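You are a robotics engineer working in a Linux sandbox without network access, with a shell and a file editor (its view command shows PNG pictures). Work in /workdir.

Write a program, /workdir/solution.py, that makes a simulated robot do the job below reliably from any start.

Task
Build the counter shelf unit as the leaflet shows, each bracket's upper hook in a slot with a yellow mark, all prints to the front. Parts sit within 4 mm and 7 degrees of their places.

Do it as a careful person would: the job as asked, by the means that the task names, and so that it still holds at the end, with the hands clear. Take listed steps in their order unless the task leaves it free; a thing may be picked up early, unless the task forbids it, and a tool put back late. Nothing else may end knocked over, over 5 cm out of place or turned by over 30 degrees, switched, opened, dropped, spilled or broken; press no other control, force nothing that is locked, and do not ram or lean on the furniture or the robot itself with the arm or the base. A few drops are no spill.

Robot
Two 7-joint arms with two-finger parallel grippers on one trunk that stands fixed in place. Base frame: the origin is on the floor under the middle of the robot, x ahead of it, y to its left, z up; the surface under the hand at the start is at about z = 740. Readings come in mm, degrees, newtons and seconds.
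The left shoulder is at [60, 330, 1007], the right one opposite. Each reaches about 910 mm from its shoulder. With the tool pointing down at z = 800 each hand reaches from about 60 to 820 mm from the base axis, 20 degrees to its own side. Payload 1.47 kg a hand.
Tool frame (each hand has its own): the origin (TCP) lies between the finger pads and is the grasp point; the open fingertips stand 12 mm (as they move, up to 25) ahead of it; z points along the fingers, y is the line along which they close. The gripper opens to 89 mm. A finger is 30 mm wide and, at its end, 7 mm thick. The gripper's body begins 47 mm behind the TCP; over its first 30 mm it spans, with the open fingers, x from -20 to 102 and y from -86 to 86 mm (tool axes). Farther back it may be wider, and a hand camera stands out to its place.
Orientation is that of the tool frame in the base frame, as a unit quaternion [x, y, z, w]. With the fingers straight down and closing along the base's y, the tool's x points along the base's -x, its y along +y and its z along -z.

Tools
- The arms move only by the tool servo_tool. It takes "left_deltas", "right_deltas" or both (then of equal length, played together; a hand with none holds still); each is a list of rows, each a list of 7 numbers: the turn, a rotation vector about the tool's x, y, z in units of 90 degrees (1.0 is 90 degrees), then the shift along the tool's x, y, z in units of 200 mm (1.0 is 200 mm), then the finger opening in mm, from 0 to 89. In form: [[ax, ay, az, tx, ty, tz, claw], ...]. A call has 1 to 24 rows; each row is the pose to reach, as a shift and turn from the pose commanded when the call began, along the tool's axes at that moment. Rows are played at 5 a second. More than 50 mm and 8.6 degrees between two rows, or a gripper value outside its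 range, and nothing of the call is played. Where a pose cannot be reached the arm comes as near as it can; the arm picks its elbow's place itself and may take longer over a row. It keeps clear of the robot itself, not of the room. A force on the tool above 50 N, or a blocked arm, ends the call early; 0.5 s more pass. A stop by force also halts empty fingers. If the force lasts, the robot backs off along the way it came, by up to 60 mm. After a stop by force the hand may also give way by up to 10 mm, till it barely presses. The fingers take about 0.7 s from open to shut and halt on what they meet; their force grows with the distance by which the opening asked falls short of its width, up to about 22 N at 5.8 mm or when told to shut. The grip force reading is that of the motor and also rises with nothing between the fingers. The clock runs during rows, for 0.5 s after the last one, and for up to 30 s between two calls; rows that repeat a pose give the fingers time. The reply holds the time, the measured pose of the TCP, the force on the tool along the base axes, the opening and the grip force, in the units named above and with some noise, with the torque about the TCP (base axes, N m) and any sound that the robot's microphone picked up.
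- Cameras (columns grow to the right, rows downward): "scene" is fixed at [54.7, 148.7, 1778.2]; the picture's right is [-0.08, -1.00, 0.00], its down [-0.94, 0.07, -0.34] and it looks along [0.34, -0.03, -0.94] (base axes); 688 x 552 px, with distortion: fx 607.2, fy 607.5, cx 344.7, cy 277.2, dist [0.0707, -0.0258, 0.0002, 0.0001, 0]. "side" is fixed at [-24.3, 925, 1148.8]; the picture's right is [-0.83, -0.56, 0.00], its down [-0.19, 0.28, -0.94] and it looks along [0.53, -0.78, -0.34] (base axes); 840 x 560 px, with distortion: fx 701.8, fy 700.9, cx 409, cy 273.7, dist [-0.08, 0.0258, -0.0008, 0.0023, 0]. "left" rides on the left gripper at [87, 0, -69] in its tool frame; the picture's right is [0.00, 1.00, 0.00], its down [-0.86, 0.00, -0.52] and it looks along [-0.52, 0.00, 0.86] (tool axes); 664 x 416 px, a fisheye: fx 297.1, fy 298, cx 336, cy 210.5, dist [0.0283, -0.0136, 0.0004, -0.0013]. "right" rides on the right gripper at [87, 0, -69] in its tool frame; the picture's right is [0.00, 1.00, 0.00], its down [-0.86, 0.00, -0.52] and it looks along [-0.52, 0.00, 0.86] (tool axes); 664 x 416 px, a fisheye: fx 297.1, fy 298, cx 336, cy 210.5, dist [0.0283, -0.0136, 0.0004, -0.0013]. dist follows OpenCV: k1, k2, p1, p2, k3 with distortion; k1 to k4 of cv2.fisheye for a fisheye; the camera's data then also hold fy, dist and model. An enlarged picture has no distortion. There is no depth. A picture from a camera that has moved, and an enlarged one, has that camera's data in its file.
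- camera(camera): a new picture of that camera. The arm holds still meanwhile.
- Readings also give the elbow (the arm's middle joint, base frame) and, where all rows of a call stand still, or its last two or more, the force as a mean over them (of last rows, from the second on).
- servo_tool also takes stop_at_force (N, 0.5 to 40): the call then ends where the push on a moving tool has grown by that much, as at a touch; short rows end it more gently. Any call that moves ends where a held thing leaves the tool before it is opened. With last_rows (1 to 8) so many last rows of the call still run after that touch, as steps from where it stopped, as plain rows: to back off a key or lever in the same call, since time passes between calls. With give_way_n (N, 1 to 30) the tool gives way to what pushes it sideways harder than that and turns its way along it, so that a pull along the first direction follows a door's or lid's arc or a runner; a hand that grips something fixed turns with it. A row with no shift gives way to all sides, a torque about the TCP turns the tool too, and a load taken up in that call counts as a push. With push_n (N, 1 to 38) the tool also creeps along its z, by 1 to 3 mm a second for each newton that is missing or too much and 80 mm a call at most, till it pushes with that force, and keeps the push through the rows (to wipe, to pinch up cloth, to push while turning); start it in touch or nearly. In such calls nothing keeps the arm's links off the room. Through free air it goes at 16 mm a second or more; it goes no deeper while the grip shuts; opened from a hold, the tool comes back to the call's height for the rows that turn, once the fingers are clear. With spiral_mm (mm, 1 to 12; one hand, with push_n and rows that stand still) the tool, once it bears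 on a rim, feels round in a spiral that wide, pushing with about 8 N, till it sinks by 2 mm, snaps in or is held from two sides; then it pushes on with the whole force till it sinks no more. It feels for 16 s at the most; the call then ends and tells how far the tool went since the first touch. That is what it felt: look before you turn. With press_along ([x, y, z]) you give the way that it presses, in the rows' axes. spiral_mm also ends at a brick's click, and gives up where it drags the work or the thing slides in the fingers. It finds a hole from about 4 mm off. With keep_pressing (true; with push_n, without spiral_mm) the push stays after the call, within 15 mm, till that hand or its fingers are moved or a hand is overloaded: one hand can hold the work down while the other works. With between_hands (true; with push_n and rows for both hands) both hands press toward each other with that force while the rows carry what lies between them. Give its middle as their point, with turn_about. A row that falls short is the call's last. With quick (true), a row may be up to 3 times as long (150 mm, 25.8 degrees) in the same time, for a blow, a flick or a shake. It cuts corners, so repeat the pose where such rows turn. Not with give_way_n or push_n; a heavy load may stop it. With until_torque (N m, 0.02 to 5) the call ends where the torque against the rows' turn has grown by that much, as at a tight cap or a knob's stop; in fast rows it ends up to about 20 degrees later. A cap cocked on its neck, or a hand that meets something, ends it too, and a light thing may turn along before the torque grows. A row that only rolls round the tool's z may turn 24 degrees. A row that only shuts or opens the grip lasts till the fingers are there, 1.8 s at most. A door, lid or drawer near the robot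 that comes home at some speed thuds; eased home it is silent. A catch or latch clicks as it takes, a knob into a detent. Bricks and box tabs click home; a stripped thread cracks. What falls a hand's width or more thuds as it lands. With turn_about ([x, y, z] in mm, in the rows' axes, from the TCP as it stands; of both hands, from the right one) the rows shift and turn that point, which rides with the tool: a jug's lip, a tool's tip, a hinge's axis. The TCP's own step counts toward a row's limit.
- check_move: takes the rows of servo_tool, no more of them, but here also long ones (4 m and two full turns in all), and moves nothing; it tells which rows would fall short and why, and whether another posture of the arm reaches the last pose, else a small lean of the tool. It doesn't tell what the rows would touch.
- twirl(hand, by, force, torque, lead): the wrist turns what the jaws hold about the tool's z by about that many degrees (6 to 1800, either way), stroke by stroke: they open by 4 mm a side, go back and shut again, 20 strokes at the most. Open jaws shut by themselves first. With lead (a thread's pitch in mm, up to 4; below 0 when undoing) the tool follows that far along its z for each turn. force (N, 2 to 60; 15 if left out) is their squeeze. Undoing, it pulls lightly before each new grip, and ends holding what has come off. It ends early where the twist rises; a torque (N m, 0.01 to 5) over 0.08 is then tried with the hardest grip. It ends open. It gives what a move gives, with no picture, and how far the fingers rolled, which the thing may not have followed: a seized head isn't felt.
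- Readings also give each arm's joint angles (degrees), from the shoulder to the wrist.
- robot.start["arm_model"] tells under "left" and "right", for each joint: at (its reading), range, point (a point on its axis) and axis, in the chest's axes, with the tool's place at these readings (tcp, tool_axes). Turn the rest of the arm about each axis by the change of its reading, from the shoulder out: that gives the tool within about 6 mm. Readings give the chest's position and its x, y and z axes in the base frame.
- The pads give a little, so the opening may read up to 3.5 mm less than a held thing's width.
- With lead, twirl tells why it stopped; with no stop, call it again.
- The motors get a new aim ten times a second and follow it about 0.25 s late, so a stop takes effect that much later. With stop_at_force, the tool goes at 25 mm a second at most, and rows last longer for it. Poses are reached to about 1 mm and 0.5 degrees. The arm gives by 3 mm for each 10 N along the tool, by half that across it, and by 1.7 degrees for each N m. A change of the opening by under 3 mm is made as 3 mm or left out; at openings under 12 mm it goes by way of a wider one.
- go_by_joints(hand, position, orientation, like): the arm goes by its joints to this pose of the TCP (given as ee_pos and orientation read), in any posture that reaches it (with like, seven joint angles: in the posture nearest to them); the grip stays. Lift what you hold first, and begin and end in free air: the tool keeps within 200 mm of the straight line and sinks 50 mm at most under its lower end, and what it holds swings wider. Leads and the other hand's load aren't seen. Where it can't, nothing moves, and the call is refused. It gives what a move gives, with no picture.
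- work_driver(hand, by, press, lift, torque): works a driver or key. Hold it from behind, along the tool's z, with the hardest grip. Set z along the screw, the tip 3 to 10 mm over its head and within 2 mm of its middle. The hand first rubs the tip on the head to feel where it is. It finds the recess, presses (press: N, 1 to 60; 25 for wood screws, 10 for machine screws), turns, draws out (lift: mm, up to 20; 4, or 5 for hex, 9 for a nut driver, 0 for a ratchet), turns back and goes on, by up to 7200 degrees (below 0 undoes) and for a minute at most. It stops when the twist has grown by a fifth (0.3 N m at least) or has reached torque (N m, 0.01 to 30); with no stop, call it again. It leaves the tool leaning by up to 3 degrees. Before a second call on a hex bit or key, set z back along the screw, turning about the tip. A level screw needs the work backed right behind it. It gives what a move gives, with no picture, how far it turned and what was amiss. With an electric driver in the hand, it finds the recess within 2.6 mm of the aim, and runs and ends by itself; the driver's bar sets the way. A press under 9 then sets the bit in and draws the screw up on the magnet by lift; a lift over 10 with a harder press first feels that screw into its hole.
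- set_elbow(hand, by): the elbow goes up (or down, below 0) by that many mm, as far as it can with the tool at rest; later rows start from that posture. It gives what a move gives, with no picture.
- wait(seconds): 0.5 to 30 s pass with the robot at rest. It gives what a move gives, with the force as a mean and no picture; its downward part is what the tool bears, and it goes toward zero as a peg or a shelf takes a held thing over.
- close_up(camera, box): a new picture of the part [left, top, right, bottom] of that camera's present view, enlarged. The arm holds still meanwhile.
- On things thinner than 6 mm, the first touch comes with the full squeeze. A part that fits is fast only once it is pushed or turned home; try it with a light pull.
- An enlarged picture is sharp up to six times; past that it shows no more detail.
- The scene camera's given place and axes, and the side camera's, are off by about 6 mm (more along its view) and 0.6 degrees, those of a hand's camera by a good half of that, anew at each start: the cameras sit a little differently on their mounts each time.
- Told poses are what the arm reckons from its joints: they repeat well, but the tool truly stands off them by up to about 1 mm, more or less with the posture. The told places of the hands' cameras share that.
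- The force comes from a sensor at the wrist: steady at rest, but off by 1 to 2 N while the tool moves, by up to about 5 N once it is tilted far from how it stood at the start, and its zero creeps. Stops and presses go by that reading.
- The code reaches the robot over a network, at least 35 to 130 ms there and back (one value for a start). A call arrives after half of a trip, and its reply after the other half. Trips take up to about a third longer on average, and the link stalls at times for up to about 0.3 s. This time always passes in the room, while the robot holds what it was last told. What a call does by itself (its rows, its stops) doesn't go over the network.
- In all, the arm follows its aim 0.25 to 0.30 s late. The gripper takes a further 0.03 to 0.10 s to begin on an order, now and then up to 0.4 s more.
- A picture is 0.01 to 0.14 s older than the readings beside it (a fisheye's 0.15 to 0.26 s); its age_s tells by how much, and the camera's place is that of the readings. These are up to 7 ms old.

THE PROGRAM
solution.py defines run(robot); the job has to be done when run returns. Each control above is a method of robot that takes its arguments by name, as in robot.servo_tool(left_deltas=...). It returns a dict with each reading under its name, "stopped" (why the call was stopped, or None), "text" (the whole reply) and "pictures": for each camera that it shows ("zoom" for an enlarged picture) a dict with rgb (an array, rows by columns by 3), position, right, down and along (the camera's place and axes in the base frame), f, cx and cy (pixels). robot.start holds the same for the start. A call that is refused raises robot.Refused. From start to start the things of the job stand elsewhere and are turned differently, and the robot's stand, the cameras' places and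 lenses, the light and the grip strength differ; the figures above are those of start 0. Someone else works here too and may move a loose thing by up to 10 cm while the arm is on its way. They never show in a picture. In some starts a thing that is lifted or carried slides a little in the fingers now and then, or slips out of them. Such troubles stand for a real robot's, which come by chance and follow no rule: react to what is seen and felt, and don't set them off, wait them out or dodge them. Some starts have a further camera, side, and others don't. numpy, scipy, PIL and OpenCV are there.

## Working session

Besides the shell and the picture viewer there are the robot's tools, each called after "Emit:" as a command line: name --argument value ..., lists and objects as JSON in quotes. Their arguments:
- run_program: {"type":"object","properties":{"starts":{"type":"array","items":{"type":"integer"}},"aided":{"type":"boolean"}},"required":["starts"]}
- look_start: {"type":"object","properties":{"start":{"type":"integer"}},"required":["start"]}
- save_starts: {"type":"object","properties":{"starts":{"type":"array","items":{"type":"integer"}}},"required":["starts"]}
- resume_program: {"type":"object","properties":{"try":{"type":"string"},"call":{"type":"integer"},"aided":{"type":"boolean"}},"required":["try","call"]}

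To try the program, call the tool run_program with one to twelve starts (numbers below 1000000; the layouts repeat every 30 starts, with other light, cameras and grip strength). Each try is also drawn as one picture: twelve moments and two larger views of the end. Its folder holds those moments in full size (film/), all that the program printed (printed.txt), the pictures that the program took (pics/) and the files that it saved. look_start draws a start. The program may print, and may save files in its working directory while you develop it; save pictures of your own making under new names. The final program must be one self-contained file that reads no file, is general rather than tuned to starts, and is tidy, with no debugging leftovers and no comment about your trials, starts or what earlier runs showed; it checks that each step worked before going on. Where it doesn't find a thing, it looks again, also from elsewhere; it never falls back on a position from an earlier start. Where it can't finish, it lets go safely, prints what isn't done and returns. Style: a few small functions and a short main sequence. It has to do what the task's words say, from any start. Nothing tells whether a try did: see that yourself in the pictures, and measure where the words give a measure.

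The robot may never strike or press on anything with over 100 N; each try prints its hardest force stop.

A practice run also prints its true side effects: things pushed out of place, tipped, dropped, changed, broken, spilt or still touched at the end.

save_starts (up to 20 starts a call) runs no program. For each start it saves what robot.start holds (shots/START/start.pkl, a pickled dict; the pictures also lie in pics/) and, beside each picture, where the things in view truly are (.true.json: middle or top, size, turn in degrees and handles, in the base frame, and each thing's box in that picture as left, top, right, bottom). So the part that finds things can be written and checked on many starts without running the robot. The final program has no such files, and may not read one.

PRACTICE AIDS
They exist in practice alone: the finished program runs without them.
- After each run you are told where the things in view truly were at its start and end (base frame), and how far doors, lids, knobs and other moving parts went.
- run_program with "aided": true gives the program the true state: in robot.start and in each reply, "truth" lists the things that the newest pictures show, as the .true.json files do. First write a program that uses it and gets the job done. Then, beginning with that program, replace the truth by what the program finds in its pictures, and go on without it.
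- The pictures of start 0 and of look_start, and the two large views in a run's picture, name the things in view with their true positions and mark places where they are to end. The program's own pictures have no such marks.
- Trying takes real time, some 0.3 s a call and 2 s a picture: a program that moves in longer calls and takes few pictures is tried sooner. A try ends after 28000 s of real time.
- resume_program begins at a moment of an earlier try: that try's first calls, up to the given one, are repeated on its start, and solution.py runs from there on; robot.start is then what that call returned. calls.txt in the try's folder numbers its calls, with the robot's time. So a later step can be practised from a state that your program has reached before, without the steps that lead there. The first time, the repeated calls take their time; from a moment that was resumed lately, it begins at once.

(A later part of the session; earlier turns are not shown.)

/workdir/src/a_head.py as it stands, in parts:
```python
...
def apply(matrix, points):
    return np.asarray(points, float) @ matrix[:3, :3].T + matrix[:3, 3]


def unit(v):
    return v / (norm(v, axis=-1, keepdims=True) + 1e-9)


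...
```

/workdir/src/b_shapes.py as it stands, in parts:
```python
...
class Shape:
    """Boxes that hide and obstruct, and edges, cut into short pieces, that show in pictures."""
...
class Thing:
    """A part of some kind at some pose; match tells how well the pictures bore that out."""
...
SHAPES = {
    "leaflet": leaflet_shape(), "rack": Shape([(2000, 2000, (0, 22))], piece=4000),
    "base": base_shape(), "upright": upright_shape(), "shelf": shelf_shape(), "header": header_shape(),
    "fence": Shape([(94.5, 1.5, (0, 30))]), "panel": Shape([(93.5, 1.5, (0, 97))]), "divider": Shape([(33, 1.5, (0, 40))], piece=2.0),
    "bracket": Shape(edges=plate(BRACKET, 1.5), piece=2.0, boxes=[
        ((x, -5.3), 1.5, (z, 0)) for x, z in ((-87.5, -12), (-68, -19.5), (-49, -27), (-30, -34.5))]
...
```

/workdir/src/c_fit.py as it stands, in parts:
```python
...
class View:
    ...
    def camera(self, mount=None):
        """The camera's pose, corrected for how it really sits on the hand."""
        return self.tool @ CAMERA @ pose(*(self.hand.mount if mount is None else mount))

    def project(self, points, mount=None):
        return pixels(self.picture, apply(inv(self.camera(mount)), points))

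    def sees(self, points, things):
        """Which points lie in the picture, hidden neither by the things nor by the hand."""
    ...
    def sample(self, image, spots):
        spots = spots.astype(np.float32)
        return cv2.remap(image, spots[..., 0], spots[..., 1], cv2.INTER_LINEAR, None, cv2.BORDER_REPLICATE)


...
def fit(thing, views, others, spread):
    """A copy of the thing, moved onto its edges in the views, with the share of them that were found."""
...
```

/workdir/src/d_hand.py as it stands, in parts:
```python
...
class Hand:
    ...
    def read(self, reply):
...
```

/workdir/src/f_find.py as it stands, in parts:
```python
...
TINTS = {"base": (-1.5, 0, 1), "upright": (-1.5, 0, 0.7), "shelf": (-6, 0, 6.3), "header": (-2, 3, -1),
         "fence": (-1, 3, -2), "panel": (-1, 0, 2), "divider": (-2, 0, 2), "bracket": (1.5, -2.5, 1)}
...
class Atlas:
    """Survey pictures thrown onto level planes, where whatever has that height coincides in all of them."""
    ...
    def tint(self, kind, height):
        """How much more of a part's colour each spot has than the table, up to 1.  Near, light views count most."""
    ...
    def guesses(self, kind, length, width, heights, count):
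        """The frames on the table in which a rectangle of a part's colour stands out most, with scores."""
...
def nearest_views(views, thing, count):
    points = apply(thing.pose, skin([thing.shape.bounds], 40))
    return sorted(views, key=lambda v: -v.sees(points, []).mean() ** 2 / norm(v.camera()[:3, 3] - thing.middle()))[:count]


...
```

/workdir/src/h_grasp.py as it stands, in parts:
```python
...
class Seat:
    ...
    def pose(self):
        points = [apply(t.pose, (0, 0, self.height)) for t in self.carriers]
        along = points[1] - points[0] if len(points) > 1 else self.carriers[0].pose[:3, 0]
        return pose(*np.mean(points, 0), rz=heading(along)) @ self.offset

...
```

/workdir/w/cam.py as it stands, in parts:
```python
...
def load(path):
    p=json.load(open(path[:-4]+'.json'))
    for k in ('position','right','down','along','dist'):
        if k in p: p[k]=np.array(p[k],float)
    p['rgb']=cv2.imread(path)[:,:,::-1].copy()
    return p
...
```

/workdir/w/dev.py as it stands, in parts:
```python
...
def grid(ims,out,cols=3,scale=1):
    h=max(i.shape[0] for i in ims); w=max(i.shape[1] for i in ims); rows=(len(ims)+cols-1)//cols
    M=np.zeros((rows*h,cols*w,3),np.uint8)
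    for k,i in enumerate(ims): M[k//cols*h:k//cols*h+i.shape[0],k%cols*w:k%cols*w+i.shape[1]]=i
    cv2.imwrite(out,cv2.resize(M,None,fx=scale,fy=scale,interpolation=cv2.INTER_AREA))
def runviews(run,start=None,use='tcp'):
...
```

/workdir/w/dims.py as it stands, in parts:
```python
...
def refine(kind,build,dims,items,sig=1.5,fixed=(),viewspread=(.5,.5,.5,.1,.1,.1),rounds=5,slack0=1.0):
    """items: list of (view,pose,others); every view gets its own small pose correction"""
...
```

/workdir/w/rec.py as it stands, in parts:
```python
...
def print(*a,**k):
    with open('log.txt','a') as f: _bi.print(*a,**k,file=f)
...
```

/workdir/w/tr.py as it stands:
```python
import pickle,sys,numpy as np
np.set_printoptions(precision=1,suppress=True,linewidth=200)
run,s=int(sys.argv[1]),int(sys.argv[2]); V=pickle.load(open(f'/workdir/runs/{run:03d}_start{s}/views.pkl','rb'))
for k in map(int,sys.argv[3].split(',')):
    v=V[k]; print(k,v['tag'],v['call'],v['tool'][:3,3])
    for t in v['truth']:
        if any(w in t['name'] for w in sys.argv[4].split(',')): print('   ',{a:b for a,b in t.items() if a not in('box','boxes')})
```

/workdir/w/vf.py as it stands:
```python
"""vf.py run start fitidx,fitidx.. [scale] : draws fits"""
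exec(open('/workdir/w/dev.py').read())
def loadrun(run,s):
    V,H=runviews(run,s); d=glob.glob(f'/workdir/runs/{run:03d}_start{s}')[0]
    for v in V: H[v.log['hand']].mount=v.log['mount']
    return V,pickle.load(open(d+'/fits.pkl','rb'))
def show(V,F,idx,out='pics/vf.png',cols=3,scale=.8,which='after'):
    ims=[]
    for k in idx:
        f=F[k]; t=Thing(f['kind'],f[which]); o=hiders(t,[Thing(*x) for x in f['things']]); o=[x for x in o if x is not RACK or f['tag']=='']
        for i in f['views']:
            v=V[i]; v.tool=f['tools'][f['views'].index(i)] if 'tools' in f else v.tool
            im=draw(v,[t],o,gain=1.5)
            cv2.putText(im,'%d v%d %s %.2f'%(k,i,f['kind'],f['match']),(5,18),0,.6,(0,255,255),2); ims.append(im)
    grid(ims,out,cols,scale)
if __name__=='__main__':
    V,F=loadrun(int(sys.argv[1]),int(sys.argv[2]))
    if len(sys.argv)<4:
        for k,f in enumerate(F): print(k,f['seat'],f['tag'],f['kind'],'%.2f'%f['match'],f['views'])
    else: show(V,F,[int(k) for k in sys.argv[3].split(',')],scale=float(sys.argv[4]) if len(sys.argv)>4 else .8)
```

View /workdir/pics/a.png

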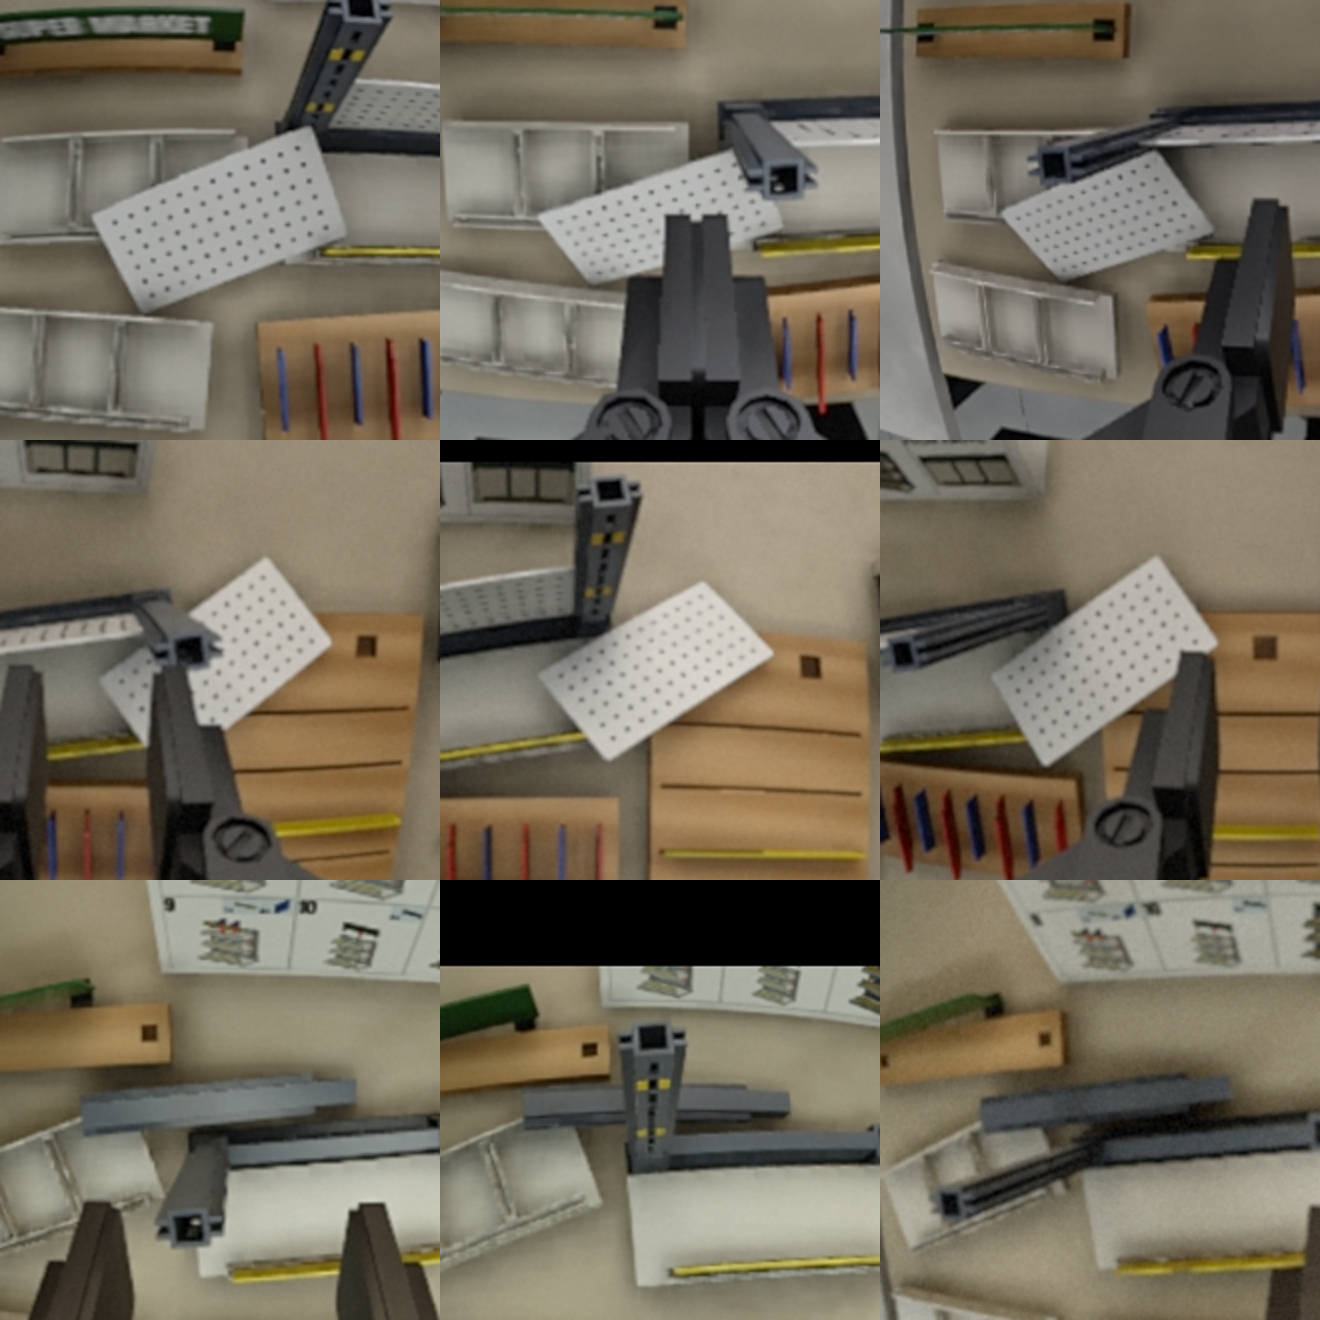

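```bash
cd /workdir && python3 w/vf.py 27 100 45,48,55 0.7; python3 w/tr.py 27 100 61,62,64,66,67 panel
```

```text
61 lower panel 339 [ 415.2 -224.1  886.9]
    {'name': 'back panel', 'centre': [418.0, -197.0, 794.0], 'size': [187.0, 3.0, 97.0], 'yaw': -90.0, 'tilt': 3, 'foot_top_z': [746.0, 843.0]}
    {'name': 'back panel', 'centre': [473.0, -197.0, 794.0], 'size': [187.0, 3.0, 97.0], 'yaw': -90.0, 'tilt': 3, 'foot_top_z': [746.0, 843.0]}
62 lower panel 349 [ 590.5   96.  1108.1]
    {'name': 'back panel', 'centre': [594.0, 72.0, 1033.0], 'size': [187.0, 3.0, 97.0], 'yaw': 98.0, 'tilt': 2, 'foot_top_z': [981.0, 1085.0]}
    {'name': 'back panel', 'centre': [472.0, -197.0, 794.0], 'size': [187.0, 3.0, 97.0], 'yaw': -90.0, 'tilt': 3, 'foot_top_z': [746.0, 843.0]}
64 lower panel 356 [ 608.8  -32.5 1109.1]
    {'name': 'back panel', 'centre': [612.0, -53.0, 1031.0], 'size': [187.0, 3.0, 97.0], 'yaw': 98.0, 'tilt': 7, 'foot_top_z': [971.0, 1090.0]}
    {'name': 'back panel', 'centre': [472.0, -197.0, 794.0], 'size': [187.0, 3.0, 97.0], 'yaw': -90.0, 'tilt': 3, 'foot_top_z': [746.0, 843.0]}
66 lower panel 364 [ 308.5  120.8 1040.7]
    {'name': 'back panel', 'centre': [547.0, 70.0, 1030.0], 'size': [187.0, 3.0, 97.0], 'yaw': 97.0, 'tilt': 7, 'foot_top_z': [970.0, 1089.0]}
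    {'name': 'back panel', 'centre': [472.0, -197.0, 794.0], 'size': [187.0, 3.0, 97.0], 'yaw': -90.0, 'tilt': 3, 'foot_top_z': [746.0, 843.0]}
67 lower panel 378 [ 308.4  120.7 1040.7]
    {'name': 'back panel', 'centre': [548.0, 79.0, 1003.0], 'size': [187.0, 3.0, 97.0], 'yaw': 98.0, 'tilt': 19, 'foot_top_z': [927.0, 1079.0]}
    {'name': 'back panel', 'centre': [472.0, -197.0, 794.0], 'size': [187.0, 3.0, 97.0], 'yaw': -90.0, 'tilt': 3, 'foot_top_z': [746.0, 843.0]}
```

View /workdir/pics/vf.png

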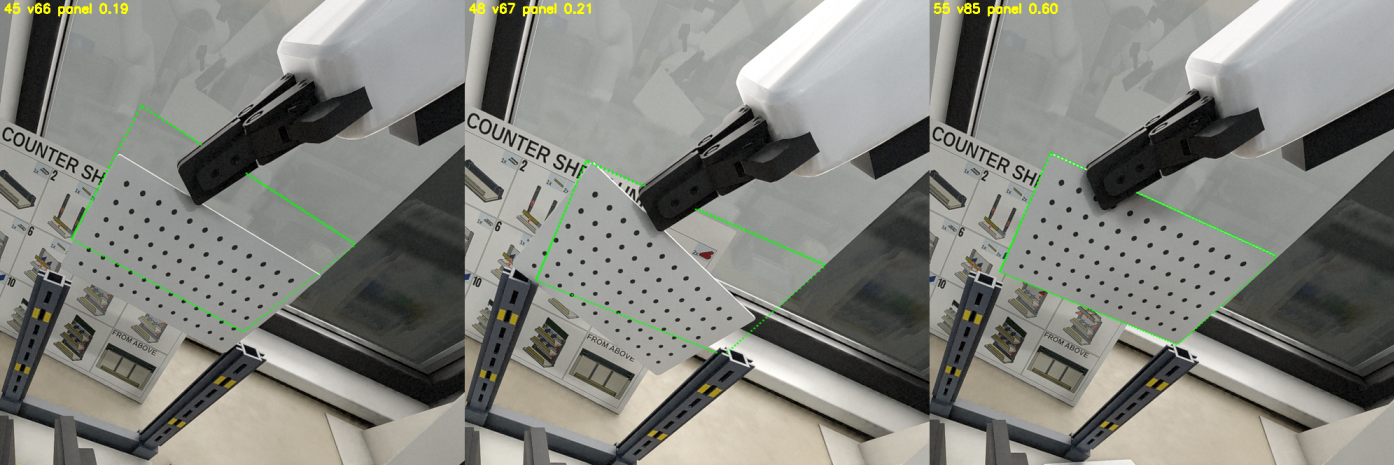

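```bash
cd /workdir && cat > /tmp/d4.py <<'E'
__name__='x'; NMAX=19
exec(open('/workdir/w/vf.py').read())
TINTS['wood']=(3,0,-3)
ims=[]
for s in (93,99,104,107):
    V,H=runviews(27,s); d=pickle.load(open(f'/workdir/runs/027_start{s}/state_bottom_fence.pkl','rb'))
    H['left'].mount,H['right'].mount=d['hands'][0][0],d['hands'][1][0]
    Atlas.CELL,Atlas.HALF=2.0,260; A=Atlas(V[:10]); t=A.tint('wood',22)
    m=cv2.morphologyEx((t>0.45).astype(np.uint8),cv2.MORPH_CLOSE,np.ones((17,17))); m=cv2.morphologyEx(m,cv2.MORPH_OPEN,np.ones((7,7)))
    print(s,[(np.round(np.array(r[1])*2),round(r[2])) for r in map(cv2.minAreaRect,cv2.findContours(m,0,1)[0]) if min(r[1])>12])
    ims.append(np.dstack([np.clip(t*255+20,0,255).astype(np.uint8)]*3)[:,80:420])
grid(ims,'pics/a.png',4,1)
E
python3 /tmp/d4.py; cat w/dims.py
```

```text
93 [(array([244.,  54.]), 90), (array([498., 302.]), 90)]
99 [(array([248.,  56.]), 90), (array([124., 255.]), 2), (array([302., 212.]), 0)]
104 [(array([ 53., 246.]), 1), (array([256., 123.]), 89), (array([303., 215.]), 3)]
107 [(array([ 59., 247.]), 3), (array([257., 120.]), 89), (array([300., 212.]), 0)]
import sys; sys.path.insert(0,'/workdir/w')
from dev import *
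def rawshape(blocks,boxes,edges,counts=None):
    E=[*edges,*(e for b in blocks for e in wires(*b))]
    counts=counts or [max(1,round(norm(np.subtract(b,a))/3)) for a,b in E]
    s=Shape(blocks,boxes,edges); P=[]
    for (a,b),n in zip(E,counts):
        st=np.linspace(a,b,n+1); P+=zip(st[:-1],st[1:])
    s.edges=np.array(P); return s,counts
def refine(kind,build,dims,items,sig=1.5,fixed=(),viewspread=(.5,.5,.5,.1,.1,.1),rounds=5,slack0=1.0):
    """items: list of (view,pose,others); every view gets its own small pose correction"""
    names=[k for k in dims if k not in fixed]; d0=dict(dims); dims=dict(dims); poses=[p.copy() for _,p,_ in items]
    for it in range(rounds):
        SHAPES[kind],counts=rawshape(*build(**dims)); base=SHAPES[kind].edges.mean(1)
        dP=[(rawshape(*build(**{**dims,k:dims[k]+.05}),counts)[0].edges.mean(1)-base)/.05 for k in names]
        n=len(names); N=n+6*len(items); S=[]; PR=[]
        for i,(v,_,oth) in enumerate(items):
            p=Probe(v,Thing(kind,poses[i]),oth,np.full(6,1.0)); 
            if p.count<6: continue
            idx=[int(np.argmin(np.abs(base-q).sum(1))) for q in p.points]
            s=np.zeros((p.count,N)); s[:,n+6*i:n+6*i+6]=p.slopes
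            for k in range(n): s[:,k]=((v.project(apply(poses[i],p.points+.1*dP[k][idx]))-p.spots)*p.normals).sum(1)*10
            S.append(s); PR.append(p)
        spread=np.r_[[sig]*n,np.tile(viewspread,len(items))]
        prior=np.r_[[d0[k]-dims[k] for k in names],np.concatenate([vector(inv(a)@b[1]) for a,b in zip(poses,items)])]
        step=np.zeros(N)
        for slack in ([slack0,slack0*.7,.5,.4] if it<2 else [.4,.3,.3]):
            M,r=np.diag(spread**-2.),prior/spread**2
            for s,p in zip(S,PR):
                o,w=p.nearest(s@step,slack); w=.2*w/(0.5+.4*p.scale)**2; M=M+(s.T*w)@s; r=r+s.T@(w*o)
            step=np.linalg.solve(M,r)
        for k,x in zip(names,step): dims[k]+=x
        poses=[p@pose(*step[n+6*i:n+6*i+6]) for i,p in enumerate(poses)]
    sd=np.sqrt(np.diag(inv(M)))
    print(' '.join('%s=%.2f(%.2f)'%(k,dims[k],s) for k,s in zip(names,sd)))
    print('match',np.array([p.nearest(s@step,.4)[1].mean() for s,p in zip(S,PR)]))
    SHAPES[kind]=Shape(*build(**dims)); return dims,poses
```

View /workdir/pics/a.png

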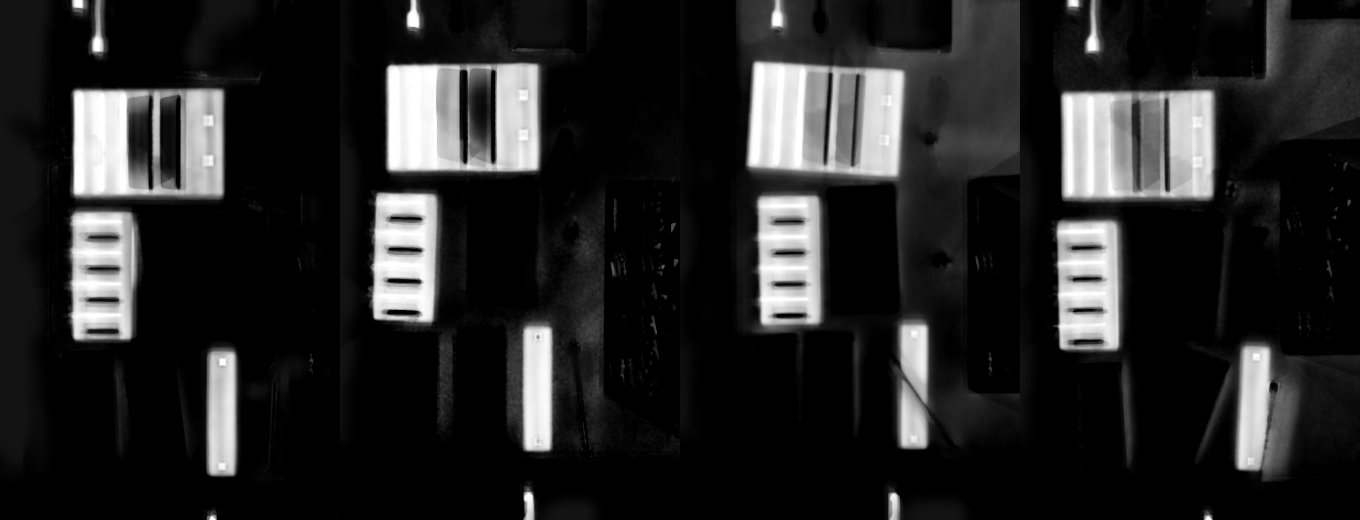

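```bash
cd /workdir && cat > /tmp/d5.py <<'E'
__name__='x'; NMAX=40
exec(open('/workdir/w/vf.py').read()); exec(open('/workdir/w/dims.py').read().replace('from dev import *',''))
R={'plate rack':(300,212,22),'small rack':(256,120,22),'holder':(246,52,18)}
for k in R: TINTS[k]=(3,0,-3)
items={k:[] for k in R}
for s in (93,99,104,107):
    V,H=runviews(27,s); d=pickle.load(open(f'/workdir/runs/027_start{s}/state_bottom_fence.pkl','rb'))
    H['left'].mount,H['right'].mount=d['hands'][0][0],d['hands'][1][0]; A=Atlas(V[:10])
    T=[Thing(k,p) for k,p,_,_ in d['loose']+d['built']]
    for k,(l,w,h) in R.items():
        SHAPES[k]=Shape([(l/2,w/2,(0,h))]); G=A.guesses(k,l,w,[22],3); print(s,k,[(round(float(a),2),p[:2,3].round()) for a,p in G])
        t=Thing(k,G[0][1]); W=nearest_views(V[:20],t,6); t=fit(t,W,T,(4,4,.1,.1,.1,2)); print(t.match)
        items[k]+=[(v,t.pose,T) for v in W]
for k,(l,w,h) in R.items():
    refine(k,lambda l,w,h:([(l,w,(0,h))],[],[]),dict(l=l/2,w=w/2,h=h),items[k],sig=3,slack0=3,rounds=6,viewspread=(1,1,.5,.1,.1,.2))
E
python3 /tmp/d5.py
```

```text
93 plate rack [(0.51, array([ 464., -147.])), (0.33, array([385., 130.])), (0.19, array([634., 397.]))]
0.41355871530056354
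93 small rack [(0.59, array([374., 120.])), (0.57, array([ 377., -153.])), (0.41, array([ 564., -145.]))]
0.487577151039836
93 holder [(0.68, array([614., 393.])), (0.59, array([ 342., -149.])), (0.51, array([338., 120.]))]
0.6516116640470829
99 plate rack [(0.53, array([ 416., -195.])), (0.39, array([326.,  85.])), (0.27, array([608., 333.]))]
0.4603032292515369
99 small rack [(0.65, array([ 323., -195.])), (0.64, array([299.,  84.])), (0.46, array([ 517., -199.]))]
0.22755595432390585
99 holder [(0.68, array([566., 342.])), (0.67, array([ 290., -195.])), (0.59, array([263.,  81.]))]
0.5392345949087729
104 plate rack [(0.45, array([ 462., -191.])), (0.4, array([377.,  90.])), (0.2, array([692., 333.]))]
0.4626653299637602
104 small rack [(0.56, array([ 370., -198.])), (0.55, array([389.,  86.])), (0.38, array([ 561., -192.]))]
0.23426972162644846
104 holder [(0.56, array([ 337., -203.])), (0.52, array([638., 336.])), (0.46, array([ 585., -186.]))]
0.3841396749912691
107 plate rack [(0.51, array([ 407., -138.])), (0.37, array([326., 141.])), (0.26, array([663., 389.]))]
0.41448698923837435
107 small rack [(0.62, array([308., 138.])), (0.57, array([ 315., -140.])), (0.49, array([ 500., -144.]))]
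0.4006845800012627
107 holder [(0.63, array([633., 383.])), (0.59, array([ 281., -141.])), (0.54, array([ 530., -144.]))]
0.5626117914127872
l=150.28(0.11) w=105.00(0.09) h=17.53(0.24)
match [0.71 0.57 0.56 0.8  0.65 0.59 0.64 0.58 0.6  0.6  0.79 0.54 0.64 0.59 0.55 0.62 0.76 0.69 0.59 0.54 0.51 0.76 0.6  0.79]
l=125.93(0.15) w=57.75(0.08) h=22.02(0.28)
match [0.74 0.69 0.67 0.71 0.64 0.73 0.32 0.27 0.39 0.18 0.41 0.3  0.37 0.36 0.3  0.4  0.27 0.27 0.5  0.57 0.57 0.47 0.7  0.62]
l=122.26(0.18) w=25.01(0.06) h=18.32(0.27)
match [0.74 0.79 0.76 0.76 0.78 0.79 0.66 0.61 0.6  0.64 0.62 0.56 0.49 0.09 0.53 0.4  0.45 0.37 0.69 0.65 0.72 0.71 0.61 0.61]
```

```bash
cd /workdir && ls pics | head -80 | tr '\n' ' '
```

```text
a.png a.txt b.png b.txt g1.png g2.png k30.pkl k33.pkl k37.pkl k43.pkl k44.pkl k48.pkl k51.pkl k52.pkl k53.pkl k58.pkl m1.png m2.pkl m30.pkl m43.pkl m58.pkl p1.txt p2.txt t.png vf.png vf12.png vf19.png 
```

```bash
cd /workdir && python3 - <<'E'
__name__='x'
exec(open('/workdir/w/vf.py').read())
V,H=runviews(27,105); d=pickle.load(open('/workdir/runs/027_start105/state_bottom_fence.pkl','rb'))
for v in V: H[v.log['hand']].mount=v.log['mount']
L=Thing(*d['fixed'][0][:2])
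x,u=np.meshgrid(np.arange(-205,205,.33),np.arange(300,10,-.33)); P=apply(L.pose,np.dstack([x,u*.5,u*.866]))
step2=apply(L.pose,[(x,u*.5,u*.866) for x in(-100,-50,0) for u in(190,230,270)])
c=[(v.sees(step2,[]).mean()*v.picture['f']/norm(v.camera()[:3,3]-step2.mean(0))*abs(unit(v.camera()[:3,3]-step2.mean(0))@(L.pose[:3,:3]@[0,-.866,.5])),k) for k,v in enumerate(V[:60])]
ims=[]
for sc,k in sorted(c)[::-1][:2]:
    v=V[k]; ims.append(v.sample(v.picture['rgb'],v.project(P))[:330,:,::-1]); print(sc,k)
grid(ims,'pics/a.png',1,1)
E
```

```text
1.1120052844659167 37
1.1068945139313842 38
```

View /workdir/pics/a.png

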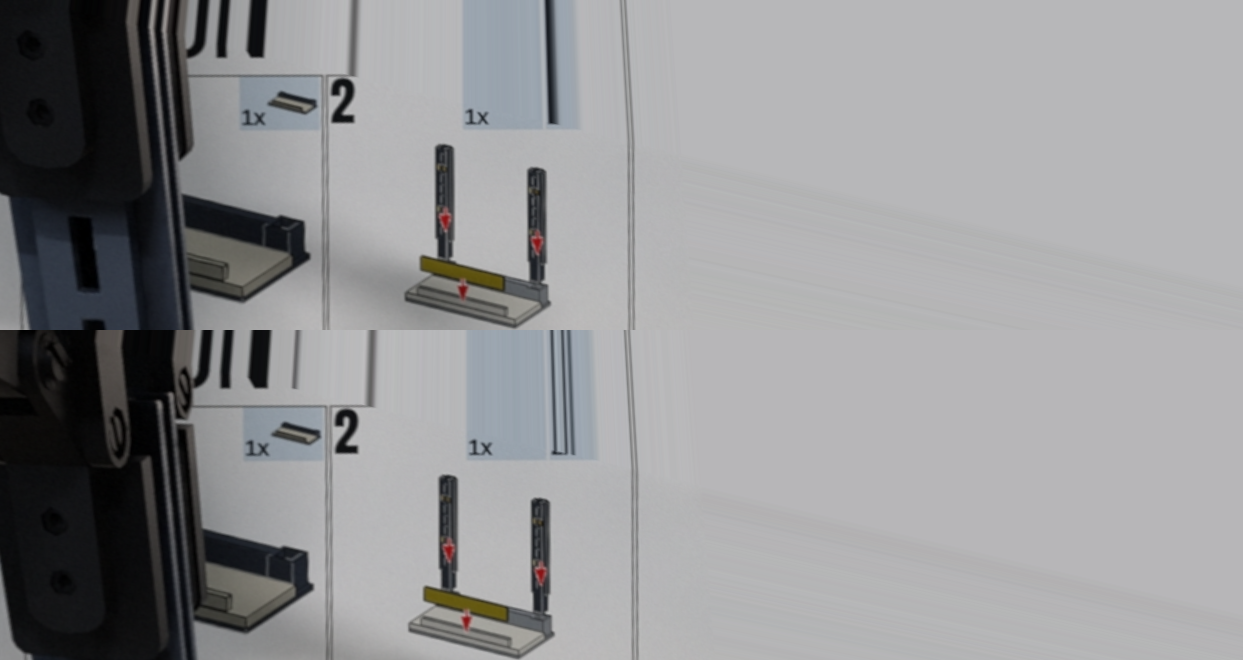

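```bash
cd /workdir; cat b.sh; wc -l src/*; cat src/a_head.py src/b_shapes.py
```

```text
#!/bin/bash
# b.sh x1  -> experiment build; b.sh dev -> full + recorder; b.sh -> final (lines ending in #D dropped)
cd /workdir
if [ -z "$1" ]; then cat src/*.py | grep -v '#D$' > solution.py
elif [ "$1" = dev ]; then cat src/*.py w/rec.py > solution.py
else cat src/*.py w/$1.py w/rec.py > solution.py; fi
python3 -c "import ast;ast.parse(open('/workdir/solution.py').read())"; wc -l solution.py
   64 src/a_head.py
  139 src/b_shapes.py
  190 src/c_fit.py
  142 src/d_hand.py
  122 src/e_plan.py
  171 src/f_find.py
  181 src/g_bench.py
  103 src/h_grasp.py
  216 src/i_work.py
   45 src/j_job.py
 1373 total
"""Build the counter shelf unit of the leaflet.

Every part is found with the hand cameras by fitting its edges, taken, carried along a
checked path, felt into its place and looked at again.  Lengths are in mm, angles in degrees.
Poses are 4 x 4 matrices; a part's own x runs along it, y to its back and z up.
"""
import functools
import itertools

import cv2
import numpy as np
from numpy.linalg import inv, norm
from scipy.optimize import least_squares
from scipy.spatial.transform import Rotation

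TABLE = 740.0
RANDOM = np.random.default_rng(0)


class Trouble(Exception):
    """A step did not work."""


class Lost(Trouble):
    """A thing is not where it was thought to be."""


# ---------------------------------------------------------------- poses

def pose(x=0.0, y=0.0, z=0.0, rx=0.0, ry=0.0, rz=0.0):
    """A shift and a rotation vector as a matrix."""
    matrix = np.eye(4)
    matrix[:3, :3] = cv2.Rodrigues(np.radians([rx, ry, rz]))[0]
    matrix[:3, 3] = x, y, z
    return matrix


def vector(matrix):
    """The six numbers that pose() takes."""
    return np.r_[matrix[:3, 3], Rotation.from_matrix(matrix[:3, :3]).as_rotvec(degrees=True)]


def frame(origin, axes):
    matrix = np.eye(4)
    matrix[:3, :3] = np.transpose(axes)
    matrix[:3, 3] = origin
    return matrix


def apply(matrix, points):
    return np.asarray(points, float) @ matrix[:3, :3].T + matrix[:3, 3]


def unit(v):
    return v / (norm(v, axis=-1, keepdims=True) + 1e-9)


def heading(v):
    return np.degrees(np.arctan2(v[1], v[0]))


def wrapped(angle):
    return (angle + 180) % 360 - 180


# ---------------------------------------------------------------- shapes

def box(x, y, z):
    """A box from its three ranges; a single number is a range about zero."""
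    return np.transpose([(-r, r) if np.isscalar(r) else sorted(r) for r in (x, y, z)]).astype(float)


def loop(*corners):
    return [(a, b) for a, b in zip(corners, corners[1:] + corners[:1])]


def rim(x, y, z):
    """The edges of a level rectangle."""
    (x0, y0, _), (x1, y1, _) = box(x, y, 0)
    return loop((x0, y0, z), (x1, y0, z), (x1, y1, z), (x0, y1, z))


def wires(x, y, z):
    """The twelve edges of a box."""
    low, high = rim(x, y, z[0]), rim(x, y, z[1])
    return low + high + [(a[0], b[0]) for a, b in zip(low, high)]


def about(middle, half):
    return middle - half, middle + half


def plate(outline, half):
    """The edges of an upright plate with an outline in x and z."""
    faces = [loop(*[(x, y, z) for x, z in outline]) for y in (-half, half)]
    return faces[0] + faces[1] + [(a[0], b[0]) for a, b in zip(*faces)]


class Shape:
    """Boxes that hide and obstruct, and edges, cut into short pieces, that show in pictures."""

    def __init__(self, blocks=(), boxes=(), edges=(), piece=3.0):
        self.boxes = np.array([box(*b) for b in (*blocks, *boxes)])
        pieces = []
        for a, b in [*edges, *(e for block in blocks for e in wires(*block))]:
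            stops = np.linspace(a, b, max(1, round(norm(np.subtract(b, a)) / piece)) + 1)
            pieces += zip(stops[:-1], stops[1:])
        self.edges = np.array(pieces)
        self.bounds = np.array([self.boxes[:, 0].min(0), self.boxes[:, 1].max(0)])


class Thing:
    """A part of some kind at some pose; match tells how well the pictures bore that out."""

    def __init__(self, kind, place):
        self.kind, self.shape, self.pose = kind, SHAPES[kind], place
        self.match, self.inspected, self.marks = 0.0, False, np.zeros(len(SLOTS))

    def middle(self):
        return apply(self.pose, self.shape.bounds.mean(0))

    def corners(self):
        return apply(self.pose, list(itertools.product(*self.shape.bounds.T)))


def fingertip(opening):
    return 25.5 - 13 * (opening / 89) ** 2


def finger_boxes(opening):
    """The fingers and the palm in the tool's frame."""
    tip, gap = fingertip(opening), opening / 2
    links = [(15.5, gap, 7.5, (tip - 40, tip)), (8, gap, 14, (tip - 40, tip - 9)), (15, gap, 19, (tip - 50, tip - 39)),
             (13, 0.6 * gap, 0.4 * gap + 32, (-47, tip - 48)), (7, gap, 59 - 0.38 * gap, (-75, tip - 57))]
    return np.array([box(27, 51, (-77, -46))]
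                    + [box(x, (s * y, s * (y + thick)), z) for x, y, thick, z in links for s in SIDES])


BODY = np.array([box(34, 51, (-150, -77)), box((-59, -34), 18, (-119, -79)), box(42, 42, (-290, -150)),
                 box((73, 103), 22, (-80, -65)), box((73, 110), 22, (-99, -77)), box((34, 85), 12, (-125, -90))])
CAMERA = frame((87, 0, -69), [(0, 1, 0), (-0.8555, 0, -0.5178), (-0.5178, 0, 0.8555)])
POST, POST_TOP, FLOOR = 105.0, 232.0, 8.0       # sockets from the middle, an upright's length, a socket's floor
SLOTS = 60.0 + 22.0 * np.arange(8)              # the slots' middles over an upright's foot
SIDES = (-1, 1)
BRACKET = [(-87.5, 0), (-7.5, 0), (-5.3, -2.2), (-5.3, -6), (0, -6), (0, -7), (7, -7), (9, -9), (9, -19.3),
           (3.5, -19.3), (3.5, -13.8), (0, -13.8), (0, -29), (7, -29), (9, -31), (9, -41.3), (3.5, -41.3),
           (3.5, -35.8), (0, -35.8), (0, -41.8), (-12, -41.8), (-87.5, -12)]


def channel(x, y, floor):
    """Boxes and edges of a funnel-mouthed channel with the given outer ranges."""
    (x0, y0, _), (x1, y1, _) = box(x, y, 0)
    mouth = floor + 15.6
    slot = rim((x0 + 3.4, x1 - 3.4), (y0 + 3.4, y1 - 3.4), mouth - 3)
    walls = [(x, (y0, y0 + 1)), (x, (y1 - 1, y1)), ((x0, x0 + 1), y), ((x1 - 1, x1), y)]
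    return [(x, y, (floor, mouth - 3))] + [(*wall, (floor, mouth)) for wall in walls], rim(x, y, mouth) + slot


def base_shape():
    boxes, edges = channel(99.8, about(-104.9, 5.15), 19.2)
    blocks = [(90, 7.7, (3, 43))] + [(about(s * POST, 14.85), 14.85, (3, 43)) for s in SIDES]
    edges += rim(124.6, (-112.5, -17.4), 19) + [e for s in SIDES for e in rim(about(s * POST, 10.2), 10.2, 43)]
    return Shape(blocks, boxes + [(124.6, (-112.5, -17.4), (0, 19)), (125, (-114, 16), (0, 3))], edges)


def upright_shape():
    lips = [((s * 10, s * 17), (t * 2.4, t * 5), (40, POST_TOP)) for s in SIDES for t in SIDES]
    slots = [e for z in SLOTS for e in loop(*[(x, -10, z + h) for x, h in ((-2.5, -8), (2.5, -8), (2.5, 8), (-2.5, 8))])]
    return Shape([(10, 10, (0, POST_TOP)), *lips], edges=rim(7.35, 7.35, POST_TOP) + slots, piece=4.0)


def shelf_shape():
    boxes, edges = [(111.4, 45.8, (0, 14.6))], []
    for x, y in [(99.8, (-45.8, -36))] + [(about(s * 35, 5.05), (-36, 41)) for s in SIDES]:
        boxes, edges = (a + b for a, b in zip((boxes, edges), channel(x, y, 14.5)))
    edges += [((s * 111.4, -45.8, 0), (s * 111.4, 45.8, 0)) for s in SIDES] + rim(111.4, 45.8, 14.6)
    return Shape([(99.9, (42.9, 45.9), (14.6, 33.8))], boxes, edges)


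def header_shape():
    feet = [(about(s * POST, r), r, z) for s in SIDES for r, z in ((10, (12, 17)), (6.5, (0, 12)))]
    return Shape([(120, 2, (17, 72)), *feet])


def leaflet_shape():
    """An A3 sheet that leans back by 30 degrees, with the lines between its pictures."""
    def spot(x, up):
        return x, up * 0.5, up * 0.866

    edges = [(spot(x, 17), spot(x, 273)) for x in (-200, -100, 0, 100, 200)]
    edges += [(spot(-200, up), spot(200, up)) for up in (17, 102, 188, 273)]
    edges += loop(spot(-210, 8), spot(210, 8), spot(210, 305), spot(-210, 305))
    return Shape((), [(210, (up * 0.5 + 1, 155), (0, up * 0.866)) for up in range(20, 310, 15)], edges, 12.0)


SHAPES = {
    "leaflet": leaflet_shape(), "rack": Shape([(2000, 2000, (0, 22))], piece=4000),
    "base": base_shape(), "upright": upright_shape(), "shelf": shelf_shape(), "header": header_shape(),
    "fence": Shape([(94.5, 1.5, (0, 30))]), "panel": Shape([(93.5, 1.5, (0, 97))]), "divider": Shape([(33, 1.5, (0, 40))], piece=2.0),
    "bracket": Shape(edges=plate(BRACKET, 1.5), piece=2.0, boxes=[
        ((x, -5.3), 1.5, (z, 0)) for x, z in ((-87.5, -12), (-68, -19.5), (-49, -27), (-30, -34.5))]
        + [((-12, 0), 1.5, (-41.8, -6)), ((0, 9), 1.5, (-19.3, -7)), ((0, 9), 1.5, (-41.3, -29))]),
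}
```

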